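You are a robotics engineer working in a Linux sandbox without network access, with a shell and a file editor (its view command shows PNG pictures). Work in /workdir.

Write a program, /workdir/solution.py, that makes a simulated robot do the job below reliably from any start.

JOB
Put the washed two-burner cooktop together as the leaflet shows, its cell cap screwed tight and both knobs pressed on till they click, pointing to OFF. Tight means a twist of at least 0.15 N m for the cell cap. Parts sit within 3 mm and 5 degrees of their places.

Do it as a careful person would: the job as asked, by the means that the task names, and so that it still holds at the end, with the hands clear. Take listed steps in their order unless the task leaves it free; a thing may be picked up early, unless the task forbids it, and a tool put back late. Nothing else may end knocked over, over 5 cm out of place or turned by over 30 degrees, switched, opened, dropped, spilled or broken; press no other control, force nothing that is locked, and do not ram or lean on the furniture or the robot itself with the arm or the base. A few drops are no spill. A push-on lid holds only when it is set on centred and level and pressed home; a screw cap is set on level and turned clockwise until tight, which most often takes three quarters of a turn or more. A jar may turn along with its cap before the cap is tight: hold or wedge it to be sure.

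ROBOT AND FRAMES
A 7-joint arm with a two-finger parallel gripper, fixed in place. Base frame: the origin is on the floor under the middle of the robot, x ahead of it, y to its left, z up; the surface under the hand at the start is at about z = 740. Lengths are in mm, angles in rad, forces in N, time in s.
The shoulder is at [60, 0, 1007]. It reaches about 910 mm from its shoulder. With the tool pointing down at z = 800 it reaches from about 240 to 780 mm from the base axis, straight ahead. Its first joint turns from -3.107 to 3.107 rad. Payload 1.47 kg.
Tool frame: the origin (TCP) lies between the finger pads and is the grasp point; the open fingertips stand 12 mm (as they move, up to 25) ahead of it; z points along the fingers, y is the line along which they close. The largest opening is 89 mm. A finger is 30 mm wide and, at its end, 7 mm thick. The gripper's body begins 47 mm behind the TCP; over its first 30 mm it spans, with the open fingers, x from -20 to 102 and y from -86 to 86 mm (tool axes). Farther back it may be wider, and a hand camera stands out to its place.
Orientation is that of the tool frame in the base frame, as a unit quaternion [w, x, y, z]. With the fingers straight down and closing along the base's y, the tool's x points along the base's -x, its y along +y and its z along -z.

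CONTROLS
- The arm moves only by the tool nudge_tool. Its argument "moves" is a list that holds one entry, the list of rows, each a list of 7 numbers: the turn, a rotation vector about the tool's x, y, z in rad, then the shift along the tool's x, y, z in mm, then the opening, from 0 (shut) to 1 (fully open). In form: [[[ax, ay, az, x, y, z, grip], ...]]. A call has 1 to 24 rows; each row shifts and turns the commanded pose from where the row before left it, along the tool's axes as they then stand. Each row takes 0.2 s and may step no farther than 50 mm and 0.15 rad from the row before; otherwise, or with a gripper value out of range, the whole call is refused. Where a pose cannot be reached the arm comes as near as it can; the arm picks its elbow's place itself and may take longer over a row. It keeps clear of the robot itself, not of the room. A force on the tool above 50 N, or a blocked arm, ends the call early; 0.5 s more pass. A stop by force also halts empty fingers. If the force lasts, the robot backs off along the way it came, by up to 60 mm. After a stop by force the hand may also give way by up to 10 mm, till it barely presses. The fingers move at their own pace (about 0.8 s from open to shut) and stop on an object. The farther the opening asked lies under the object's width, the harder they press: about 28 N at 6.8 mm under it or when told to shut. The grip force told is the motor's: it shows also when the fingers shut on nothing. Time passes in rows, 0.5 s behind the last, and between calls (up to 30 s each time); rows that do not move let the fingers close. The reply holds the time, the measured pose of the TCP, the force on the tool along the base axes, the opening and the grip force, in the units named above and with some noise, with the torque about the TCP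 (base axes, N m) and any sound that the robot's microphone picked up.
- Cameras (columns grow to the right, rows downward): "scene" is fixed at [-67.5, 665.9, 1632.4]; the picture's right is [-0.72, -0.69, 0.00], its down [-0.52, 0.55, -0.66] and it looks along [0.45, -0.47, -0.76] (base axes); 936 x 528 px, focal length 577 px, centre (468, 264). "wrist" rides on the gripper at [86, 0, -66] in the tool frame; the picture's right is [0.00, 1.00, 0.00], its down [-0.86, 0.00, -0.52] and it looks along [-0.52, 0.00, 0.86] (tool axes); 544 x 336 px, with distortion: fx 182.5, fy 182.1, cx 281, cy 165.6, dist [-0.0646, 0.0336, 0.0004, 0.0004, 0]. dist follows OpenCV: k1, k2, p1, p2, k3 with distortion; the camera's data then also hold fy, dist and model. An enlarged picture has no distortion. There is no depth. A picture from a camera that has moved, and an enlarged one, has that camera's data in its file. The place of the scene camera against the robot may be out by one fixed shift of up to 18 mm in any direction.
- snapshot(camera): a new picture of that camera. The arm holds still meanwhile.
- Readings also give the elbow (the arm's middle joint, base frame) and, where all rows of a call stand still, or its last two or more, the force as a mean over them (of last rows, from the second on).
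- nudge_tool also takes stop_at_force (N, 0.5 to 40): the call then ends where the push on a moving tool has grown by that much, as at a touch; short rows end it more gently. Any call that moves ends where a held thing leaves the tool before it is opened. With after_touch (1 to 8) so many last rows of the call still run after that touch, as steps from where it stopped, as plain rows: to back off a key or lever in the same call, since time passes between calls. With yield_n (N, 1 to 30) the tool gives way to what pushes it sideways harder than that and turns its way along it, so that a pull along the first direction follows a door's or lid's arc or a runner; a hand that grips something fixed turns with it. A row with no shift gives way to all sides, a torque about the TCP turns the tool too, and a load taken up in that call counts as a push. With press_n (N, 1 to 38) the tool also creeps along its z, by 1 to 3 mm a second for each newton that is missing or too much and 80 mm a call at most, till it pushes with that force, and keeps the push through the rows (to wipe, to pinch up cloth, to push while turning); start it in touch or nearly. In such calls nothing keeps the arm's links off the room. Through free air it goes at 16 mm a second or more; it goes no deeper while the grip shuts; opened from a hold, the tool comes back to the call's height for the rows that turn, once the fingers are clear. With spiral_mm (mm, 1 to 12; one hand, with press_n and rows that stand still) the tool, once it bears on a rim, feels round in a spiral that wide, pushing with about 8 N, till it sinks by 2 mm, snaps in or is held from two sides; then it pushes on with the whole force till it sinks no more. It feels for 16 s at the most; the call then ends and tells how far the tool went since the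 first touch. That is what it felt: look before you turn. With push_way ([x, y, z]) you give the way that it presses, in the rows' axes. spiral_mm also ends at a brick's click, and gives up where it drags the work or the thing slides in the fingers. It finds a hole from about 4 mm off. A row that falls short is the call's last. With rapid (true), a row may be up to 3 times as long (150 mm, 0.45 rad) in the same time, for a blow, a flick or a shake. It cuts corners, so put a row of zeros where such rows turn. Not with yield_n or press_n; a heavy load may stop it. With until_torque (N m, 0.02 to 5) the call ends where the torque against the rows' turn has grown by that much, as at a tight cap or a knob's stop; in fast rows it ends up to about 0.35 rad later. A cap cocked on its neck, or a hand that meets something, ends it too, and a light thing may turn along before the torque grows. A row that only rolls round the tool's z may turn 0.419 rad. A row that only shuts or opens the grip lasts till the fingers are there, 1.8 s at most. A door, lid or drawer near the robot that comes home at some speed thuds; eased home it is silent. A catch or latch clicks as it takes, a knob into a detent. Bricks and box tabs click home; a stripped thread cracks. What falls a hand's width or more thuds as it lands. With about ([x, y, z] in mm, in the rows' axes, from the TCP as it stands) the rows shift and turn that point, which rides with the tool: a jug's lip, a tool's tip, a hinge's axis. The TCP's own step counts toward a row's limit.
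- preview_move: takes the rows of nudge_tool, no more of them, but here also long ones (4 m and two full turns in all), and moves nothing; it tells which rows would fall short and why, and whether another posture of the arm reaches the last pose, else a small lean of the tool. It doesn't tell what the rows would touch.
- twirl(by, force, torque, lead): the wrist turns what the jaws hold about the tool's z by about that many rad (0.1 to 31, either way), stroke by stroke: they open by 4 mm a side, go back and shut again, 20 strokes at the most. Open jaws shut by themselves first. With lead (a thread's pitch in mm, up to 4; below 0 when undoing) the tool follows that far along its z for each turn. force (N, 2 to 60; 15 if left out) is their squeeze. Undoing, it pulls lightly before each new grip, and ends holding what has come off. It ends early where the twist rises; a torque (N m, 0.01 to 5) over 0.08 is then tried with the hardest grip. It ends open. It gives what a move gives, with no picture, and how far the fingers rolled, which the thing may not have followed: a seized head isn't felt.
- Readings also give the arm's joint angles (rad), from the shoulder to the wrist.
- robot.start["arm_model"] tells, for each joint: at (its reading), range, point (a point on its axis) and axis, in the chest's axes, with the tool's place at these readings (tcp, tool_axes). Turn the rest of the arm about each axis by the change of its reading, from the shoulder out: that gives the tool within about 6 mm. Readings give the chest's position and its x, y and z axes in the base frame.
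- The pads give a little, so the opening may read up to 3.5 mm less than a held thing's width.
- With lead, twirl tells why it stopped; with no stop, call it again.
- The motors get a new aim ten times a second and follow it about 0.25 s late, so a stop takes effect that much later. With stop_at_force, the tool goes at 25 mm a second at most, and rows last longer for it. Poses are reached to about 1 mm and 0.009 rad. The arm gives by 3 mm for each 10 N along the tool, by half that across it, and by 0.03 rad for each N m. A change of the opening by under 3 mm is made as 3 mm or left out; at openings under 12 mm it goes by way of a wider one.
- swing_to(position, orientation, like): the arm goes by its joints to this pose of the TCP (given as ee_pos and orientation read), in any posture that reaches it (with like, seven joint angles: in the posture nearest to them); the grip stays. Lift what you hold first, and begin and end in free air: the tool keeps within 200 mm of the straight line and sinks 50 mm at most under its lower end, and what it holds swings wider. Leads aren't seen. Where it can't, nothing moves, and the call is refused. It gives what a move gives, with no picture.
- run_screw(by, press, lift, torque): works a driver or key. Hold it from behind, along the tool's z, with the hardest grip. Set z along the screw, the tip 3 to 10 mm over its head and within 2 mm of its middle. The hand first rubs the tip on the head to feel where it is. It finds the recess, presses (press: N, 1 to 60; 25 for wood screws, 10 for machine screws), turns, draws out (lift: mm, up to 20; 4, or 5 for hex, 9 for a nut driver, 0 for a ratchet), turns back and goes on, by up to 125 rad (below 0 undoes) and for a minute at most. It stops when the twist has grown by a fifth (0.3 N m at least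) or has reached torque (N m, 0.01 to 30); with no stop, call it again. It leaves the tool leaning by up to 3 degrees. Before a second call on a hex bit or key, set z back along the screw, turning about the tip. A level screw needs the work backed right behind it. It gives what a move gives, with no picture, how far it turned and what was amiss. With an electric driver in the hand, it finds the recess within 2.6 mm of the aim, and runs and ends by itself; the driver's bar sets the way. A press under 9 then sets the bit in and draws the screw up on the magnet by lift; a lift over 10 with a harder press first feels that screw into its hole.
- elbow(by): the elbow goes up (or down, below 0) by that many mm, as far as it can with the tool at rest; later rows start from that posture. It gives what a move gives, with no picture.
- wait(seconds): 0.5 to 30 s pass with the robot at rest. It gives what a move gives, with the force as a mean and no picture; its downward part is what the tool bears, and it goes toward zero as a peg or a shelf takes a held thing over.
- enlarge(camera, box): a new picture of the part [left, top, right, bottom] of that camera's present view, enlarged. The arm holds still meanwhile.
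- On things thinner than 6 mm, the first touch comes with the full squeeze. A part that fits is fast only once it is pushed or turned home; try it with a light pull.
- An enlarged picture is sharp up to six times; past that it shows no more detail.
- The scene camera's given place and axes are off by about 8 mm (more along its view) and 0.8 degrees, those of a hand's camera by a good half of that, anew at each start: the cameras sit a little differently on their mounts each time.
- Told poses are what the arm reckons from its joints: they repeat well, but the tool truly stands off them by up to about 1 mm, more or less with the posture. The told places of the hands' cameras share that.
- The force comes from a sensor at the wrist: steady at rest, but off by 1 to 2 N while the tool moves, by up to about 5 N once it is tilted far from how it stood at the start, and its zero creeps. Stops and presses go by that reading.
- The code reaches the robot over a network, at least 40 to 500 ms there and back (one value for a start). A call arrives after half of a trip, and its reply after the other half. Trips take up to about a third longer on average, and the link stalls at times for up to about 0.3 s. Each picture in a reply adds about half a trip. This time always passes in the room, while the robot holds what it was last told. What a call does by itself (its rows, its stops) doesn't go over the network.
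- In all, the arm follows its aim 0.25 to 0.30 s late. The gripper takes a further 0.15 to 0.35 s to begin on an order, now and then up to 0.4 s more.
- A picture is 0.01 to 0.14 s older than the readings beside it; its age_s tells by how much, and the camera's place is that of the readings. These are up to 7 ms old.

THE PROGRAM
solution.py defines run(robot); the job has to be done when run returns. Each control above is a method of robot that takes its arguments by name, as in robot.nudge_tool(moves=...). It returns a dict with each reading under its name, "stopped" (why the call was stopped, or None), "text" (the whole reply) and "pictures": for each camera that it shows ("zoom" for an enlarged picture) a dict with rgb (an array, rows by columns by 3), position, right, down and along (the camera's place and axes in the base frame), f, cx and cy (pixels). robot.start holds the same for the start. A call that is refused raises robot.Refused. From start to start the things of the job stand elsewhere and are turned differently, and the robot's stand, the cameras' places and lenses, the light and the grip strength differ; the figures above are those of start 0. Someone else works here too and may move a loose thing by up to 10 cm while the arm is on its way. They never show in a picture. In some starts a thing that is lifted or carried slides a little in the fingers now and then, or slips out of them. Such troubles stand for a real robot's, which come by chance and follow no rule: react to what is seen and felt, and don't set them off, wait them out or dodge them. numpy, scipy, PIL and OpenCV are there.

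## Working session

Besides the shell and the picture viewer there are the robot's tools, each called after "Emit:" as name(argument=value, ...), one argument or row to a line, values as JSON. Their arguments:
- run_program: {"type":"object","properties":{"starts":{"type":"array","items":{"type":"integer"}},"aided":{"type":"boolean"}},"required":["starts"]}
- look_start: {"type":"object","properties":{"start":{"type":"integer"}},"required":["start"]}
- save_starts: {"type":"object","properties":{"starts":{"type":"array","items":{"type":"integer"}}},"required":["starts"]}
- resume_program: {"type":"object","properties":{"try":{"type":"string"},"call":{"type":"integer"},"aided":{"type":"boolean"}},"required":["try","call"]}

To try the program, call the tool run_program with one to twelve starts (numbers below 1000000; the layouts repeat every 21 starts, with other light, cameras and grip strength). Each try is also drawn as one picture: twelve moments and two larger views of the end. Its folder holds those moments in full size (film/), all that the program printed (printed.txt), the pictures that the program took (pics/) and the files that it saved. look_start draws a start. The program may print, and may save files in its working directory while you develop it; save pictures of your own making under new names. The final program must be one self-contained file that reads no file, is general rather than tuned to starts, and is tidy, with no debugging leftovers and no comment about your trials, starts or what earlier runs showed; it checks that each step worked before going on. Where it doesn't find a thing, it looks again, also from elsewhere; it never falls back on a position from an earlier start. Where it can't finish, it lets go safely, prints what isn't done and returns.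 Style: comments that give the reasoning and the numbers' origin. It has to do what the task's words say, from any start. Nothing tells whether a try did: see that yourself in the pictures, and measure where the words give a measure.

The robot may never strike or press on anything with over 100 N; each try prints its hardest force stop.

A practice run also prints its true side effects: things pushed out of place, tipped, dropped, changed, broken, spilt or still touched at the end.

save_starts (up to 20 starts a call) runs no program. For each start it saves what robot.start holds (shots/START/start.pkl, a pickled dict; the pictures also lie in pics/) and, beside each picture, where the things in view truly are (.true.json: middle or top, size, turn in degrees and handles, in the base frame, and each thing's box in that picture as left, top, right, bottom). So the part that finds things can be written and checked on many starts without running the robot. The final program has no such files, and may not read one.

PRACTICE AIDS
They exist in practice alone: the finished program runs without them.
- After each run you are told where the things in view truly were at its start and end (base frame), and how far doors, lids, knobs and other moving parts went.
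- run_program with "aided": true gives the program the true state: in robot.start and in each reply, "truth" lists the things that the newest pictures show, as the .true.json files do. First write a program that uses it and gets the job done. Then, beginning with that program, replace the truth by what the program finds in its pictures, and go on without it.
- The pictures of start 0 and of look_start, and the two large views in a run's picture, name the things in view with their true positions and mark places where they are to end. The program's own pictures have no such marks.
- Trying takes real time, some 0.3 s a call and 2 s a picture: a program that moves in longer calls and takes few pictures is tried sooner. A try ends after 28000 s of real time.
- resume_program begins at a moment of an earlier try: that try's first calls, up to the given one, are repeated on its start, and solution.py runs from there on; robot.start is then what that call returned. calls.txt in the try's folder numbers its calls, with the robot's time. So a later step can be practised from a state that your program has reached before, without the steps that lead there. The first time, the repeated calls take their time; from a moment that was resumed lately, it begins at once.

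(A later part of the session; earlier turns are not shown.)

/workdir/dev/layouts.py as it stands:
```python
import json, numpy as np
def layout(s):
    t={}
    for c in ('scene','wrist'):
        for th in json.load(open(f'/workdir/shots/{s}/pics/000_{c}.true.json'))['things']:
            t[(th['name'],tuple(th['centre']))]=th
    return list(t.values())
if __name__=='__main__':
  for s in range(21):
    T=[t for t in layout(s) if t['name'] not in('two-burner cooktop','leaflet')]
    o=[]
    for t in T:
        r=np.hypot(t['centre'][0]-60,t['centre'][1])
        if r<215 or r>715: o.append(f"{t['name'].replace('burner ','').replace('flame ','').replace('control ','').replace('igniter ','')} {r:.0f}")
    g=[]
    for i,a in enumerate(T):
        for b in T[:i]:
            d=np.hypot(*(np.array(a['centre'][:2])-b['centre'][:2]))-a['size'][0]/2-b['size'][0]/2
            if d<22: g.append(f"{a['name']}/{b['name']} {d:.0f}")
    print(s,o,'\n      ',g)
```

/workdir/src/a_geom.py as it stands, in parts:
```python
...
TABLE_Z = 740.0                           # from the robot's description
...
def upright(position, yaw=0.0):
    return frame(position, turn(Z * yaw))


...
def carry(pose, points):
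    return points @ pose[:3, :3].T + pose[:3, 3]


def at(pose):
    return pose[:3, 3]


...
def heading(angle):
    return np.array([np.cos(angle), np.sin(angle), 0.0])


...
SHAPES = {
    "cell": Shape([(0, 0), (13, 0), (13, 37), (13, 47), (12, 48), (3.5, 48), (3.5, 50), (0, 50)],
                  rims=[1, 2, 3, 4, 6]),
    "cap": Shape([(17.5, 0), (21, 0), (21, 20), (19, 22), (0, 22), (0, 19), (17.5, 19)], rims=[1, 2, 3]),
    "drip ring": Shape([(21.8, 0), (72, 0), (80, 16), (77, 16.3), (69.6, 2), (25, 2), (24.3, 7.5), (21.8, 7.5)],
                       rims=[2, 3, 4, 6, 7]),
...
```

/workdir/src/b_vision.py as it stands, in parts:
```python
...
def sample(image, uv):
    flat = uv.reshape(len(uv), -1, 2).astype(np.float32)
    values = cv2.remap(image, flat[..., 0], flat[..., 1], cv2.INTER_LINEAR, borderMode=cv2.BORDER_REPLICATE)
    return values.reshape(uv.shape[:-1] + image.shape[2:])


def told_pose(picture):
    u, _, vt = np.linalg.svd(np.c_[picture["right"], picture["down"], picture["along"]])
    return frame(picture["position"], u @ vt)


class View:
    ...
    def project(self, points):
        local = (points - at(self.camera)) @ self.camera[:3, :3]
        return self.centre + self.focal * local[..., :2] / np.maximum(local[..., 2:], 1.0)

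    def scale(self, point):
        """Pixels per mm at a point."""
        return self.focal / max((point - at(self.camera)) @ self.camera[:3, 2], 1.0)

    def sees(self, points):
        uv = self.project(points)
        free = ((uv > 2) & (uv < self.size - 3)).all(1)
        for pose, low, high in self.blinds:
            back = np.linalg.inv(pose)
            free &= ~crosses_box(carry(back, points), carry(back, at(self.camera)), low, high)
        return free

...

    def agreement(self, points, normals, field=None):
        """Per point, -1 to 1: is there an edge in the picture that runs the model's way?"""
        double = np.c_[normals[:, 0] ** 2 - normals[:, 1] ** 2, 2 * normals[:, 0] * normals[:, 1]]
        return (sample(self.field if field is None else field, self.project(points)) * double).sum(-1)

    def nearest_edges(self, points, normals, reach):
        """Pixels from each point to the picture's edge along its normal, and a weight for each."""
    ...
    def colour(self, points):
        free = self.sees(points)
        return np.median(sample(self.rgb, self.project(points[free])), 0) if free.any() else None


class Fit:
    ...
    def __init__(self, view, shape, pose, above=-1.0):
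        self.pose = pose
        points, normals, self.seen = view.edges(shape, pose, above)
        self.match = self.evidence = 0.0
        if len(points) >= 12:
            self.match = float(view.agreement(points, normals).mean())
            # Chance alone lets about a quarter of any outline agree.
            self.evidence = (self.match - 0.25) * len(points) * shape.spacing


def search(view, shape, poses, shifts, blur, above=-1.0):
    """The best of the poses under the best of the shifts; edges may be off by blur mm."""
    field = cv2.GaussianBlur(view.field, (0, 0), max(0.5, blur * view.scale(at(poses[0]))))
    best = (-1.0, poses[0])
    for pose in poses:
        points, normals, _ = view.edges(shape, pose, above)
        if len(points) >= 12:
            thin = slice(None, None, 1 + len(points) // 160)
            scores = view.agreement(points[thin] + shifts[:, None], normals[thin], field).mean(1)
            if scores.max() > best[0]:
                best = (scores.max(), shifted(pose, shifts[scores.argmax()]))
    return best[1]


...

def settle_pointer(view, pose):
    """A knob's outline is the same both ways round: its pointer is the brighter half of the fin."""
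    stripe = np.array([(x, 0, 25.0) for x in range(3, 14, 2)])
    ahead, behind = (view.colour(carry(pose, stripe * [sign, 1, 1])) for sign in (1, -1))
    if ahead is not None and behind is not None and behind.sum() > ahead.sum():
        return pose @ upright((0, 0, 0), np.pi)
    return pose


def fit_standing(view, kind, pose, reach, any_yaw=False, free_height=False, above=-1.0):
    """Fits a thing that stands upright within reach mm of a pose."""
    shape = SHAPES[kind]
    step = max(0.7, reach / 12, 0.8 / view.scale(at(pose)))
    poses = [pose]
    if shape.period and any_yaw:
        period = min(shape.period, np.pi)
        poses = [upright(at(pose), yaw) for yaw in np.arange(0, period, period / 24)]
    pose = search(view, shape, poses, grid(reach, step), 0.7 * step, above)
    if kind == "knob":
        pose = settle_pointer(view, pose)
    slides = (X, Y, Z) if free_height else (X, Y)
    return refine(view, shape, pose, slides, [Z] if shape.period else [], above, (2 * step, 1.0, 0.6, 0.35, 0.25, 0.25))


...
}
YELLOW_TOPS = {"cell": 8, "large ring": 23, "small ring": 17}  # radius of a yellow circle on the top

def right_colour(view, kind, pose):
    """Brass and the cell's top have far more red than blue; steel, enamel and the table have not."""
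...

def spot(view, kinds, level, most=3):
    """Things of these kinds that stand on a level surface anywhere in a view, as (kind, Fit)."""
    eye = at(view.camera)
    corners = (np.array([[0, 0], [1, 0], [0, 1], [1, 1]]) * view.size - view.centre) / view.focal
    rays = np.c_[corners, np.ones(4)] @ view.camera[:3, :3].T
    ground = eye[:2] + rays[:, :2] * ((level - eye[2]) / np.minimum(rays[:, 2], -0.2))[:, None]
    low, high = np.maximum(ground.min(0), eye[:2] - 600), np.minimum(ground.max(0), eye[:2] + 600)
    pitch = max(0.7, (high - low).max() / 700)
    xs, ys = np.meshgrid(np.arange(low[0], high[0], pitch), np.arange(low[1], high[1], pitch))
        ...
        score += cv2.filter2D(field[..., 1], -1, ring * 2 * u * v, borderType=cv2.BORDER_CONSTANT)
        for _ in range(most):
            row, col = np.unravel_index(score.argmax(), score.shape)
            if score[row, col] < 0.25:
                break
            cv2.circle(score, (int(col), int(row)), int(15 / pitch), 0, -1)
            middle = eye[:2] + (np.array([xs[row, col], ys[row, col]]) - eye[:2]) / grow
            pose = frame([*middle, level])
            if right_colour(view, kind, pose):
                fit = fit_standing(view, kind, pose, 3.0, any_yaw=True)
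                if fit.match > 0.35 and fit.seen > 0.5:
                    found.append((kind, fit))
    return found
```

View /tmp/m.png

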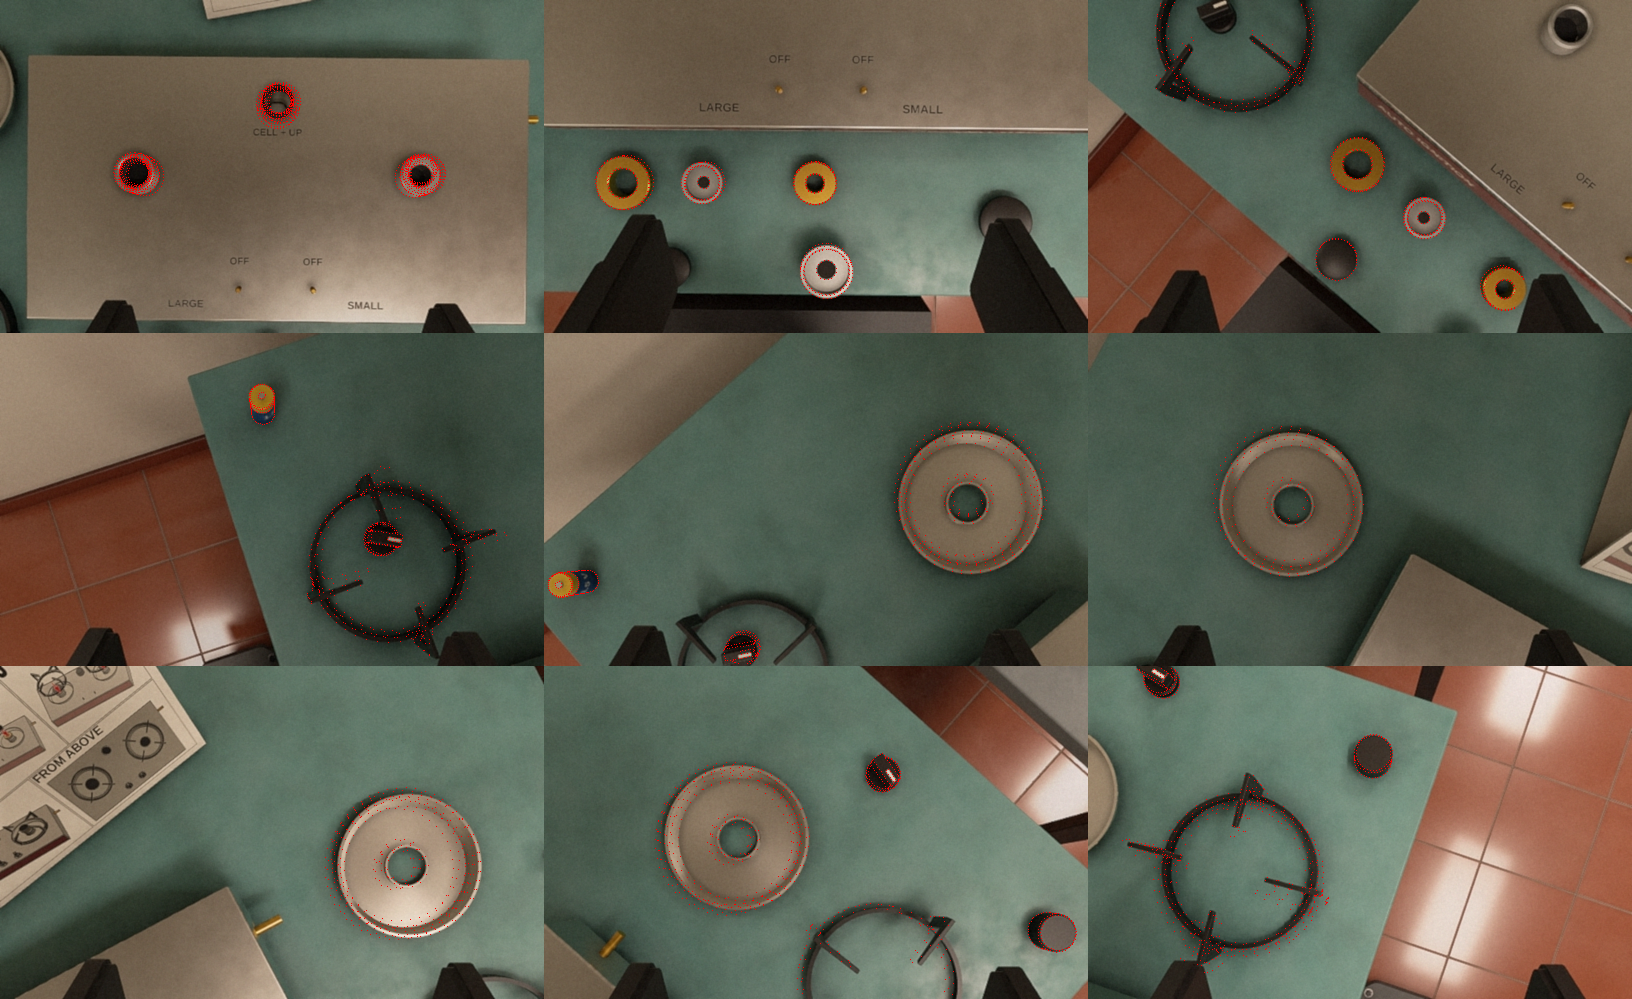

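```bash
cd /workdir/src; python3 - <<'EOF'
s=open('b_vision.py').read()
s=s.replace('''    def agreement(self, points, normals, field=None):
        """Per point, -1 to 1: is there an edge in the picture that runs the model's way?"""
        double = np.c_[normals[:, 0] ** 2 - normals[:, 1] ** 2, 2 * normals[:, 0] * normals[:, 1]]
        return (sample(self.field if field is None else field, self.project(points)) * double).sum(-1)

''','')
s=s.replace('''def told_pose(picture):''','''def agreement(field, uv, normals):
    """Per pixel, -1 to 1: is there an edge in the picture that has this normal?"""
    double = np.c_[normals[:, 0] ** 2 - normals[:, 1] ** 2, 2 * normals[:, 0] * normals[:, 1]]
    return (sample(field, uv) * double).sum(-1)


def told_pose(picture):''')
s=s.replace('''            self.match = float(view.agreement(points, normals).mean())
            # Chance alone lets about a quarter of any outline agree.
            self.evidence = (self.match - 0.25) * len(points) * shape.spacing
''','''            slack = np.hypot(0.6, 0.25 * view.scale(at(pose)))  # pixels: blur, and the model's error
            offset, weight = view.nearest_edges(points, normals, 1.5 * slack)
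            found = agreement(view.field, view.project(points) + normals * offset[:, None], normals)
            self.match = float((np.maximum(found, 0) * (weight > 0) * np.exp(-0.5 * (offset / slack) ** 2)).mean())
            # A wrong shape of a like size still gets about a third of its outline to agree.
            self.evidence = (self.match - 0.35) * len(points) * shape.spacing
''')
s=s.replace("view.agreement(points[thin] + shifts[:, None], normals[thin], field).mean(1)","agreement(field, view.project(points[thin] + shifts[:, None]), normals[thin]).mean(1)")
a=s.index('YELLOW_TOPS = '); b=s.index('def spot(')
s=s[:a]+'''

def greenness(colour):
    return (colour[..., 1] - colour[..., 0]) / (colour[..., 1] + colour[..., 0] + 20.0)


def right_colours(view, kind, pose):
    """Tells like outlines apart by colour ratios, which hold in any light."""
    def on_circle(radius, height):
        return view.colour(carry(pose, np.array([radius * heading(a) + height * Z for a in np.arange(24) * np.pi / 12])))

    shape = SHAPES[kind]
    family = kind if kind in ("drip ring", "pot stand") else kind.split()[-1]
    radius, height = {"cell": (8, 48), "ring": (shape.radius - 7, 17), "cup": (shape.radius - 1.5, 32),
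                      "drip ring": (45, 2), "pot stand": (84.5, 14)}.get(family, (shape.radius / 2, shape.height))
    top = on_circle(radius, height)
    if top is None:
        return False
    yellowness = (top[0] - top[2]) / (top[0] + top[2] + 20.0)
    if family in ("cell", "ring"):
        return yellowness > 0.2
    if yellowness > 0.3 or greenness(top) > 0.06:
        return False
    if family == "cup":  # a dark jet in the middle of a bright bowl
        jet = on_circle(3, 25)
        return jet is None or top.sum() > 1.3 * jet.sum()
    return True


def on_table(view, kind, pose):
    """The green top shows round the thing; so it doesn't round what is printed on the leaflet."""
    around = carry(pose, np.array([(SHAPES[kind].radius + 9) * heading(a) for a in np.arange(24) * np.pi / 12]))
    around = around[view.sees(around)]
    return len(around) > 0 and (greenness(sample(view.rgb, view.project(around)).astype(float)) > 0.03).mean() > 0.3


'''+s[b:]
s=s.replace('''            if right_colour(view, kind, pose):
                fit = fit_standing(view, kind, pose, 3.0, any_yaw=True)
                if fit.match > 0.35 and fit.seen > 0.5:
                    found.append((kind, fit))
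''','''            if right_colours(view, kind, pose) and (level > TABLE_Z + 30 or on_table(view, kind, pose)):
                fit = fit_standing(view, kind, pose, 3.0, any_yaw=True)
                if fit.match > 0.38 and fit.seen > 0.5 and (kind != "knob" or pointer_contrast(view, fit.pose) > 1.3):
                    found.append((kind, fit))
''')
a=s.index('def settle_pointer'); b=s.index('def fit_standing')
s=s[:a]+'''def pointer_contrast(view, pose):
    """How many times brighter a knob's fin is where the white pointer should be than at its other end."""
    stripe = np.array([(x, 0, 25.0) for x in range(3, 14, 2)])
    ahead, behind = (view.colour(carry(pose, stripe * [sign, 1, 1])) for sign in (1, -1))
    return 1.0 if ahead is None or behind is None else (ahead.sum() + 30) / (behind.sum() + 30)


'''+s[b:]
s=s.replace('''    if kind == "knob":
        pose = settle_pointer(view, pose)
''','''    if kind == "knob" and pointer_contrast(view, pose) < 1:  # its outline is the same both ways round
        pose = pose @ upright((0, 0, 0), np.pi)
''')
open('b_vision.py','w').write(s)
EOF
cd ..; python3 dev/o_survey.py 010_start5; python3 dev/o_survey.py 010_start2
```

```text
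0 0.3 small socket@[ 534.4 -246.1] 0.51/81; large socket@[534.4  54.1] 0.43/45; holder@[611.3 -94.5] 0.41/26
1 0.7 *large ring 0.66/206; *small ring 0.68/170; large cover@large ring 0.75/108; *large cup 0.50/84; *small cover 0.69/78; large cover@large cup 0.52/41
2 0.9 *large ring 0.64/199; *knob 0.55/91; *small cover 0.74/81
3 0.9 *pot stand 0.62/707; *cell 0.60/89; *knob 0.51/70
4 0.7 *drip ring 0.56/350; *cell 0.59/82
5 0.7 *drip ring 0.64/492
6 0.6 *drip ring 0.59/380; *large cover 0.42/18
7 1.3 *drip ring 0.61/343; *cap 0.71/127; *large cover 0.76/93
8 0.9 *pot stand 0.58/596; *large cover 0.84/138; *knob 0.49/62
9 1.1 *large cup 0.70/201; *small cup 0.64/144; *small ring 0.63/126; small cover@small cup 0.83/107; large cover@large cup 0.75/92; *knob 0.53/82; cap@small cup 0.54/66; small cover@large cup 0.44/17
0 0.3 holder@[610.8  -4.7] 0.55/89; large socket@[531.9 145. ] 0.43/46; small socket@[ 529.8 -153.7] 0.44/45
1 0.7 *large ring 0.60/168; *small ring 0.64/146; *small cup 0.63/142; *large cup 0.52/111; small cover@small cup 0.78/98; large cover@large cup 0.67/89; cap@small cup 0.46/37
2 1.1 *pot stand 0.50/236; *large ring 0.64/180; *small cup 0.66/152; small cover@small cup 0.88/118; *small ring 0.60/114; *small cover 0.80/100; large cover@large ring 0.64/68; cap@small cup 0.49/49
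3 0.7 *pot stand 0.57/577; *cell 0.59/85; *knob 0.44/40
4 0.8 *drip ring 0.60/428; *cell 0.62/95
5 0.9 *drip ring 0.60/423
6 0.8 *drip ring 0.65/514
7 0.9 *drip ring 0.58/398; *cap 0.64/103; *knob 0.57/100
8 0.9 *pot stand 0.49/372; *cap 0.63/97; small cover@cap 0.48/29
9 0.8 *pot stand 0.66/428; *large cover 0.85/118; *small ring 0.53/74
```

```bash
cd /workdir && ls && ls src dev runs && cat src/a_geom.py
```

```text
dev
pics
runs
shots
solution.py
src
start0
dev:
base0.py
build.sh
cal1.py
e1.py
e2.py
e3.py
e4.py
e5.py
e6.py
layouts.py
mont.py
o_survey.py
t_survey.py
vis0.py

runs:
001_start0
004_start0
005_start0
006_start0
007_start0
008_start0
009_start0
010_start2
010_start5

src:
a_geom.py
b_vision.py
c_arm.py
"""Puts the two-burner cooktop together in the order of its leaflet.

Every part is found with the hand camera by laying a model of its edges over
enlarged pictures. The same fit tells how a part sits in the fingers and
whether it has ended on its seat. Lengths are in mm, angles in rad, and poses
are 4 x 4 matrices in the base frame.
"""
import itertools

import cv2
import numpy as np
from scipy.optimize import least_squares
from scipy.spatial.transform import Rotation

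X, Y, Z = np.eye(3)
TABLE_Z = 740.0                           # from the robot's description
SHOULDER = np.array([60.0, 0.0, 1007.0])  # likewise
MAX_OPENING = 88.8                        # as the open gripper reads


class Trouble(Exception):
    """A step did not work; the text says what was seen or felt."""


# ---------------------------------------------------------------- geometry

def turn(vector):
    return Rotation.from_rotvec(vector).as_matrix()


def turn_of(matrix):
    return Rotation.from_matrix(matrix).as_rotvec()


def frame(position=(0, 0, 0), axes=np.eye(3)):
    pose = np.eye(4)
    pose[:3, :3], pose[:3, 3] = axes, position
    return pose


def upright(position, yaw=0.0):
    return frame(position, turn(Z * yaw))


def shifted(pose, by):
    return frame(by) @ pose


def carry(pose, points):
    return points @ pose[:3, :3].T + pose[:3, 3]


def at(pose):
    return pose[:3, 3]


def yaw_of(pose):
    return np.arctan2(pose[1, 0] - pose[0, 1], pose[0, 0] + pose[1, 1])


def tilt_of(pose):
    return np.arccos(np.clip(pose[2, 2], -1, 1))


def apart(a, b):
    """Level distance between two poses."""
    return np.linalg.norm(at(a)[:2] - at(b)[:2])


def heading(angle):
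    return np.array([np.cos(angle), np.sin(angle), 0.0])


def bearing(point):
    """The direction of a point from the arm's first axis."""
    return np.arctan2(point[1] - SHOULDER[1], point[0] - SHOULDER[0])


def wrap(angle, period=2 * np.pi):
    return (angle + period / 2) % period - period / 2


def pointing_down(yaw, lean=0.0):
    """Tool axes: x (the camera's side) along yaw, and the fingers leaning
    toward that side about the closing line, which so stays level."""
    return turn(Z * yaw) @ np.diag([1.0, -1.0, -1.0]) @ turn(Y * lean)


def grid(reach, step, axes=(X, Y)):
    """Shifts of up to reach along each of the axes."""
    line = np.arange(-int(reach / step), int(reach / step) + 1) * step
    return np.array(list(itertools.product(line, repeat=len(axes)))) @ np.array(axes)


def crosses_box(points, eye, low, high):
    """Which of the sight lines from the points to the eye pass through a box."""
    way = eye - points
    way[np.abs(way) < 1e-9] = 1e-9
    a, b = (low - points) / way, (high - points) / way
    enter, leave = np.minimum(a, b).max(1), np.maximum(a, b).min(1)
    return (enter < leave) & (leave > 0) & (enter < 1)


# ------------------------------------------------------------------ shapes

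class Shape:
    """A turned body, given by its (radius, height) outline, with upright plates on it.

    The origin is the middle of its foot. `rims` are the outline's corners that
    show as edges. A plate is (direction, half thickness, outline); `marks` are
    printed lines.
    """
    CELL = 0.25  # mm; raster for the test of what the body hides

    def __init__(self, outline, rims, plates=(), marks=(), period=None):
        self.outline = np.array(outline, float)
        self.plates = [(heading(a), half, np.array(o, float)) for a, half, o in plates]
        self.period = period  # the turn after which it looks the same; None if round
        corners = np.vstack([self.outline] + [o for _, _, o in self.plates])
        self.radius, self.height = corners.max(0)
        self.spacing = self.radius / 16 + 0.3
        self.masks = [self._raster(o) for o in [self.outline] + [o for _, _, o in self.plates]]
        pieces = [self._circle(*self.outline[i]) for i in rims]
        pieces += [self._line(a, b) for a, b in marks]
        for way, half, o in self.plates:
            for side in (-half, half):
                face = o[:, :1] * way + o[:, 1:] * Z + side * np.cross(Z, way)
                pieces += [self._line(a, b) for a, b in zip(face, np.roll(face, -1, 0))]
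            top = o[o[:, 1] == o[:, 1].max()]
            for middle in top[:, :1] * way + top[:, 1:] * Z:
                across = half * np.cross(Z, way)
                pieces.append(self._line(middle - across, middle + across))
        self.fixed = np.vstack(pieces)
        ends = zip(self.outline, np.roll(self.outline, -1, 0))
        self.walls = [(a, b) for a, b in ends if a[0] > 0 and abs(a[0] - b[0]) < 0.5 and b[1] > a[1] + 3]

    def _raster(self, outline):
        size = np.array([self.height + 2, 2 * self.radius + 2]) / self.CELL
        mask = np.zeros(size.astype(int), np.uint8)
        cv2.fillPoly(mask, [np.round((outline + [self.radius + 1, 1]) / self.CELL).astype(np.int32)], 1)
        return cv2.erode(mask, np.ones((3, 3), np.uint8)) > 0

    def _circle(self, radius, height):
        angle = np.linspace(0, 2 * np.pi, max(16, int(2 * np.pi * radius / self.spacing)), endpoint=False)
        c, s, zero = np.cos(angle), np.sin(angle), 0 * angle
        return np.c_[radius * c, radius * s, zero + height, -s, c, zero]

    def _line(self, a, b):
        a, b = np.array(a, float), np.array(b, float)
        length = np.linalg.norm(b - a)
        n = max(1, int(length / self.spacing))
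        share = (np.arange(n)[:, None] + 0.5) / n
        return np.c_[a + share * (b - a), np.tile((b - a) / length, (n, 1))]

    def _filled(self, mask, u, z):
        rows = np.clip(np.round((z + 1) / self.CELL).astype(int), 0, mask.shape[0] - 1)
        cols = np.clip(np.round((u + self.radius + 1) / self.CELL).astype(int), 0, mask.shape[1] - 1)
        return mask[rows, cols]

    def hides(self, points, eye, first=0.5):
        """Which points (own axes) the body hides from the eye."""
        way = eye - points
        way /= np.linalg.norm(way, axis=1, keepdims=True)
        steps = np.geomspace(first + 8, 2.2 * self.radius + self.height, 36) - 8
        q = points[:, None] + way[:, None] * steps[:, None]
        solid = self._filled(self.masks[0], np.hypot(q[..., 0], q[..., 1]), q[..., 2])
        for (along, half, _), mask in zip(self.plates, self.masks[1:]):
            within = np.abs(q @ np.cross(Z, along)) < half - 0.2
            solid |= within & self._filled(mask, q @ along, q[..., 2])
        return solid.any(1)

    def edges(self, eye):
        """Points and tangents of the edges that an eye (own axes) sees."""
        pieces = [self.fixed]
        distance, side = np.hypot(eye[0], eye[1]), np.arctan2(eye[1], eye[0])
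        for a, b in self.walls:
            if distance > 1.2 * a[0]:
                for sign in (-1, 1):
                    way = heading(side + sign * np.arccos(a[0] / distance))
                    pieces.append(self._line(a[0] * way + a[1] * Z, b[0] * way + b[1] * Z))
        edges = np.vstack(pieces)
        edges = edges[~self.hides(edges[:, :3], eye)]
        return edges[:, :3], edges[:, 3:]


# All outlines were measured on enlarged hand-camera pictures, to about 0.2 mm.

def cup_shape(r, stem):
    return Shape([(0, 0), (stem, 0), (stem, 12), (r - 6, 13), (r, 20), (r, 32), (r - 3, 32),
                  (r - 4, 31), (r - 4, 25), (stem - 4.3, 25), (0, 25)], rims=[4, 5, 6, 7, 9])


def ring_shape(r, bore):
    return Shape([(bore, 0), (r - 6.4, 0), (r - 6.4, 6), (r, 6), (r, 16), (r - 1, 17),
                  (bore + 1, 17), (bore, 16)], rims=[3, 4, 5, 6, 7])


def cover_shape(r, spigot):
    return Shape([(0, 0), (spigot, 0), (spigot, 6), (r, 6), (r, 13), (r / 2, 14.5), (0, 15)], rims=[3, 4])


def socket_shape(bore):
    return Shape([(bore, 0), (21, 0), (21, 16), (19, 18), (bore + 1.6, 18), (bore, 16.4)],
                 rims=[1, 2, 3, 4, 5])


PRONG = [(43, 66), (44, 60), (85, 53), (83, 14), (95, 10), (98, 52), (97, 66)]
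POINTER = [(1, -1.8, 25), (15.5, -1.8, 25), (15.5, 1.8, 25), (1, 1.8, 25)]
SHAPES = {
    "cell": Shape([(0, 0), (13, 0), (13, 37), (13, 47), (12, 48), (3.5, 48), (3.5, 50), (0, 50)],
                  rims=[1, 2, 3, 4, 6]),
    "cap": Shape([(17.5, 0), (21, 0), (21, 20), (19, 22), (0, 22), (0, 19), (17.5, 19)], rims=[1, 2, 3]),
    "drip ring": Shape([(21.8, 0), (72, 0), (80, 16), (77, 16.3), (69.6, 2), (25, 2), (24.3, 7.5), (21.8, 7.5)],
                       rims=[2, 3, 4, 6, 7]),
    "large cup": cup_shape(28, 15),
    "small cup": cup_shape(22, 11),
    "large ring": ring_shape(30, 16),
    "small ring": ring_shape(24, 10),
    "large cover": cover_shape(29, 15.6),
    "small cover": cover_shape(23, 9.6),
    "pot stand": Shape([(82, 0), (87, 0), (87, 14), (82, 14)], rims=[0, 1, 2, 3], period=np.pi / 2,
                       plates=[(k * np.pi / 2, 2.5, PRONG) for k in range(4)]),
    "knob": Shape([(0, 0), (19, 0), (19, 7), (17, 9), (0, 9)], rims=[1, 2, 3], period=2 * np.pi,
                  plates=[(0, 6.5, [(-17, 9), (17, 9), (16.8, 24.7), (-16.8, 24.7)])],
                  marks=list(zip(POINTER, POINTER[1:] + POINTER[:1]))),
    "large socket": socket_shape(15.4),
    "small socket": socket_shape(11.4),
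    "holder": Shape([(13.6, 0), (17.2, 0), (17.2, 8), (16.2, 9), (14.6, 9), (13.6, 8)], rims=[1, 2, 3, 4, 5]),
    "spindle": Shape([(0, 0), (3, 0), (3, 11.8), (2, 14), (0, 14)], rims=[1, 2, 3]),
}
```

```bash
cd /workdir && cat src/b_vision.py
```

```text
# ------------------------------------------------------------------ vision

def edge_field(log_image):
    """Edge direction per pixel, as (cos, sin) of its double angle, of length 0 to 1.

    Anything well over the picture's grain counts alike, so that neither the
    light nor a glare spot outweighs the faint edges of a black part.
    """
    gx = cv2.Sobel(log_image, cv2.CV_32F, 1, 0, scale=1 / 8)
    gy = cv2.Sobel(log_image, cv2.CV_32F, 0, 1, scale=1 / 8)
    xx, xy, yy = (gx * gx).sum(2), (gx * gy).sum(2), (gy * gy).sum(2)
    power = xx + yy
    grain = max(np.sqrt(np.median(power[power > 0])), 0.004)
    return np.dstack([xx - yy, 2 * xy]) / (power + (3 * grain) ** 2)[..., None], grain


def sample(image, uv):
    flat = uv.reshape(len(uv), -1, 2).astype(np.float32)
    values = cv2.remap(image, flat[..., 0], flat[..., 1], cv2.INTER_LINEAR, borderMode=cv2.BORDER_REPLICATE)
    return values.reshape(uv.shape[:-1] + image.shape[2:])


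def agreement(field, uv, normals):
    """Per pixel, -1 to 1: is there an edge in the picture that has this normal?"""
    double = np.c_[normals[:, 0] ** 2 - normals[:, 1] ** 2, 2 * normals[:, 0] * normals[:, 1]]
    return (sample(field, uv) * double).sum(-1)


def told_pose(picture):
    u, _, vt = np.linalg.svd(np.c_[picture["right"], picture["down"], picture["along"]])
    return frame(picture["position"], u @ vt)


class View:
    """An enlarged (so undistorted) picture, and the boxes that stand in its way."""

    def __init__(self, picture, blinds=()):
        self.rgb = picture["rgb"]
        self.size = np.array(self.rgb.shape[1::-1])
        self.focal = picture["f"]
        self.centre = np.array([picture["cx"], picture["cy"]]) - 0.5
        self.told = self.camera = told_pose(picture)
        self.blinds = list(blinds)
        self.log = cv2.GaussianBlur(np.log(self.rgb.astype(np.float32) + 20), (0, 0), 0.9)
        self.field, self.grain = edge_field(self.log)

    def project(self, points):
        local = (points - at(self.camera)) @ self.camera[:3, :3]
        return self.centre + self.focal * local[..., :2] / np.maximum(local[..., 2:], 1.0)

    def scale(self, point):
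        """Pixels per mm at a point."""
        return self.focal / max((point - at(self.camera)) @ self.camera[:3, 2], 1.0)

    def sees(self, points):
        uv = self.project(points)
        free = ((uv > 2) & (uv < self.size - 3)).all(1)
        for pose, low, high in self.blinds:
            back = np.linalg.inv(pose)
            free &= ~crosses_box(carry(back, points), carry(back, at(self.camera)), low, high)
        return free

    def edges(self, shape, pose, above=-1.0):
        """The shape's edge points in view, their normals in the picture, and their share of all."""
        points, tangents = shape.edges(carry(np.linalg.inv(pose), at(self.camera)))
        high = points[:, 2] > above
        points, tangents = carry(pose, points[high]), tangents[high] @ pose[:3, :3].T
        free = self.sees(points)
        points, tangents = points[free], tangents[free]
        along = self.project(points + 0.1 * tangents) - self.project(points)
        along /= np.linalg.norm(along, axis=1, keepdims=True) + 1e-9
        return points, along[:, ::-1] * [1, -1], free.sum() / max(len(free), 1)

    def nearest_edges(self, points, normals, reach):
        """Pixels from each point to the picture's edge along its normal, and a weight for each."""
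        steps = np.arange(-np.ceil(reach) - 1, np.ceil(reach) + 1.1, 0.5)
        line = self.project(points)[:, None] + normals[:, None] * steps[:, None]
        along = normals[:, None, ::-1] * [1, -1]
        values = sum(sample(self.log, line + k * along) for k in (-1.5, 0, 1.5)) / 3
        slope = np.linalg.norm(values[:, 2:] - values[:, :-2], axis=2)
        before, middle, after = slope[:, :-2], slope[:, 1:-1], slope[:, 2:]
        steps = steps[2:-2]
        merit = (middle >= before) * (middle > after) * middle / (middle + 8 * self.grain)
        merit *= np.exp(-0.5 * (steps / reach) ** 2)
        i, k = np.arange(len(points)), merit.argmax(1)
        a, b, c = before[i, k], middle[i, k], after[i, k]
        offset = steps[k] + np.clip(0.25 * (a - c) / np.minimum(a - 2 * b + c, -1e-9), -0.5, 0.5)
        return offset, (merit.max(1) > 0) * b ** 2 / (b ** 2 + (5 * self.grain) ** 2)

    def colour(self, points):
        free = self.sees(points)
        return np.median(sample(self.rgb, self.project(points[free])), 0) if free.any() else None


class Fit:
    """A shape laid over a view: how well its edges agree (0 to 1), and over how many mm."""

    def __init__(self, view, shape, pose, above=-1.0):
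        self.pose = pose
        points, normals, self.seen = view.edges(shape, pose, above)
        self.match = self.evidence = 0.0
        if len(points) >= 12:
            slack = np.hypot(0.6, 0.25 * view.scale(at(pose)))  # pixels: blur, and the model's error
            offset, weight = view.nearest_edges(points, normals, 1.5 * slack)
            found = agreement(view.field, view.project(points) + normals * offset[:, None], normals)
            self.match = float((np.maximum(found, 0) * (weight > 0) * np.exp(-0.5 * (offset / slack) ** 2)).mean())
            # A wrong shape of a like size still gets about a third of its outline to agree.
            self.evidence = (self.match - 0.35) * len(points) * shape.spacing


def search(view, shape, poses, shifts, blur, above=-1.0):
    """The best of the poses under the best of the shifts; edges may be off by blur mm."""
    field = cv2.GaussianBlur(view.field, (0, 0), max(0.5, blur * view.scale(at(poses[0]))))
    best = (-1.0, poses[0])
    for pose in poses:
        points, normals, _ = view.edges(shape, pose, above)
        if len(points) >= 12:
            thin = slice(None, None, 1 + len(points) // 160)
            scores = agreement(field, view.project(points[thin] + shifts[:, None]), normals[thin]).mean(1)
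            if scores.max() > best[0]:
                best = (scores.max(), shifted(pose, shifts[scores.argmax()]))
    return best[1]


def refine(view, shape, pose, slides, spins=(), above=-1.0, reaches=(1.0, 0.6, 0.35, 0.25, 0.25)):
    """Gauss-Newton fit of the shape's edges, free to slide along and spin about the given axes."""
    slides, spins = np.reshape(slides, (-1, 3)), np.reshape(spins, (-1, 3)) / shape.radius
    for reach in reaches:
        points, normals, _ = view.edges(shape, pose, above)
        if len(points) < 12:
            break
        pixels = max(reach * view.scale(at(pose)), 1.5)
        offset, weight = view.nearest_edges(points, normals, pixels)
        middle, uv = points.mean(0), view.project(points)
        ways = list(slides) + [np.cross(axis, points - middle) for axis in spins]
        slopes = np.array([((view.project(points + 0.1 * way) - uv) * normals).sum(1) * 10 for way in ways]).T
        step = np.zeros(len(ways))
        for _ in range(4):
            w = weight / (1 + ((offset - slopes @ step) / (0.4 * pixels)) ** 2)
            step = np.linalg.solve(slopes.T @ (slopes * w[:, None]) + 0.3 * np.eye(len(ways)), slopes.T @ (w * offset))
        spin = turn(step[len(slides):] @ spins)
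        pose = frame(middle + step[:len(slides)] @ slides - spin @ middle, spin) @ pose
    return Fit(view, shape, pose, above)


def pointer_contrast(view, pose):
    """How many times brighter a knob's fin is where the white pointer should be than at its other end."""
    stripe = np.array([(x, 0, 25.0) for x in range(3, 14, 2)])
    ahead, behind = (view.colour(carry(pose, stripe * [sign, 1, 1])) for sign in (1, -1))
    return 1.0 if ahead is None or behind is None else (ahead.sum() + 30) / (behind.sum() + 30)


def fit_standing(view, kind, pose, reach, any_yaw=False, free_height=False, above=-1.0):
    """Fits a thing that stands upright within reach mm of a pose."""
    shape = SHAPES[kind]
    step = max(0.7, reach / 12, 0.8 / view.scale(at(pose)))
    poses = [pose]
    if shape.period and any_yaw:
        period = min(shape.period, np.pi)
        poses = [upright(at(pose), yaw) for yaw in np.arange(0, period, period / 24)]
    pose = search(view, shape, poses, grid(reach, step), 0.7 * step, above)
    if kind == "knob" and pointer_contrast(view, pose) < 1:  # its outline is the same both ways round
        pose = pose @ upright((0, 0, 0), np.pi)
    slides = (X, Y, Z) if free_height else (X, Y)
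    return refine(view, shape, pose, slides, [Z] if shape.period else [], above, (2 * step, 1.0, 0.6, 0.35, 0.25, 0.25))


# The circles (radius, height) by which each thing is first picked out from above.
CIRCLES = {
    "cell": [(13, 47)], "cap": [(21, 20)], "knob": [(19, 6)],
    "drip ring": [(80, 16)], "pot stand": [(87, 14), (82, 14)],
    "large cup": [(28, 32)], "small cup": [(22, 32)],
    "large ring": [(29.5, 16.5), (16.5, 16.5)], "small ring": [(23.5, 16.5), (10.5, 16.5)],
    "large cover": [(29, 13)], "small cover": [(23, 13)],
    "large socket": [(15.4, 16.4)], "small socket": [(11.4, 16.4)], "holder": [(17.2, 8)],
}


def greenness(colour):
    return (colour[..., 1] - colour[..., 0]) / (colour[..., 1] + colour[..., 0] + 20.0)


def right_colours(view, kind, pose):
    """Tells like outlines apart by colour ratios, which hold in any light."""
    def on_circle(radius, height):
        return view.colour(carry(pose, np.array([radius * heading(a) + height * Z for a in np.arange(24) * np.pi / 12])))

    shape = SHAPES[kind]
    family = kind if kind in ("drip ring", "pot stand") else kind.split()[-1]
    radius, height = {"cell": (8, 48), "ring": (shape.radius - 7, 17), "cup": (shape.radius - 1.5, 32),
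                      "drip ring": (45, 2), "pot stand": (84.5, 14)}.get(family, (shape.radius / 2, shape.height))
    top = on_circle(radius, height)
    if top is None:
        return False
    yellowness = (top[0] - top[2]) / (top[0] + top[2] + 20.0)
    if family in ("cell", "ring"):
        return yellowness > 0.2
    if yellowness > 0.3 or greenness(top) > 0.06:
        return False
    if family == "cup":  # a dark jet in the middle of a bright bowl
        jet = on_circle(3, 25)
        return jet is None or top.sum() > 1.3 * jet.sum()
    return True


def on_table(view, kind, pose):
    """The green top shows round the thing; so it doesn't round what is printed on the leaflet."""
    around = carry(pose, np.array([(SHAPES[kind].radius + 9) * heading(a) for a in np.arange(24) * np.pi / 12]))
    around = around[view.sees(around)]
    return len(around) > 0 and (greenness(sample(view.rgb, view.project(around)).astype(float)) > 0.03).mean() > 0.3


def spot(view, kinds, level, most=3):
    """Things of these kinds that stand on a level surface anywhere in a view, as (kind, Fit)."""
    eye = at(view.camera)
    corners = (np.array([[0, 0], [1, 0], [0, 1], [1, 1]]) * view.size - view.centre) / view.focal
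    rays = np.c_[corners, np.ones(4)] @ view.camera[:3, :3].T
    ground = eye[:2] + rays[:, :2] * ((level - eye[2]) / np.minimum(rays[:, 2], -0.2))[:, None]
    low, high = np.maximum(ground.min(0), eye[:2] - 600), np.minimum(ground.max(0), eye[:2] + 600)
    pitch = max(0.7, (high - low).max() / 700)
    xs, ys = np.meshgrid(np.arange(low[0], high[0], pitch), np.arange(low[1], high[1], pitch))
    uv = view.project(np.dstack([xs, ys, 0 * xs + level]))
    field = edge_field(sample(view.log, uv))[0] * ((uv > 2) & (uv < view.size - 3)).all(2)[..., None]
    found = []
    for kind in kinds:
        # Drawn on the surface, a raised circle is still one, scaled about the point under the camera.
        grow = (eye[2] - level) / (eye[2] - level - CIRCLES[kind][0][1])
        radii = [radius * grow / pitch for radius, _ in CIRCLES[kind]]
        half = int(max(radii)) + 4
        u, v = np.meshgrid(np.arange(-half, half + 1.0), np.arange(-half, half + 1.0))
        ring = sum(np.exp(-0.5 * (np.hypot(u, v) - radius) ** 2) for radius in radii)
        ring /= ring.sum() * (u * u + v * v + 1e-9)
        score = cv2.filter2D(field[..., 0], -1, ring * (u * u - v * v), borderType=cv2.BORDER_CONSTANT)
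        score += cv2.filter2D(field[..., 1], -1, ring * 2 * u * v, borderType=cv2.BORDER_CONSTANT)
        for _ in range(most):
            row, col = np.unravel_index(score.argmax(), score.shape)
            if score[row, col] < 0.25:
                break
            cv2.circle(score, (int(col), int(row)), int(15 / pitch), 0, -1)
            middle = eye[:2] + (np.array([xs[row, col], ys[row, col]]) - eye[:2]) / grow
            pose = frame([*middle, level])
            if right_colours(view, kind, pose) and (level > TABLE_Z + 30 or on_table(view, kind, pose)):
                fit = fit_standing(view, kind, pose, 3.0, any_yaw=True)
                if fit.match > 0.38 and fit.seen > 0.5 and (kind != "knob" or pointer_contrast(view, fit.pose) > 1.3):
                    found.append((kind, fit))
    return found
```

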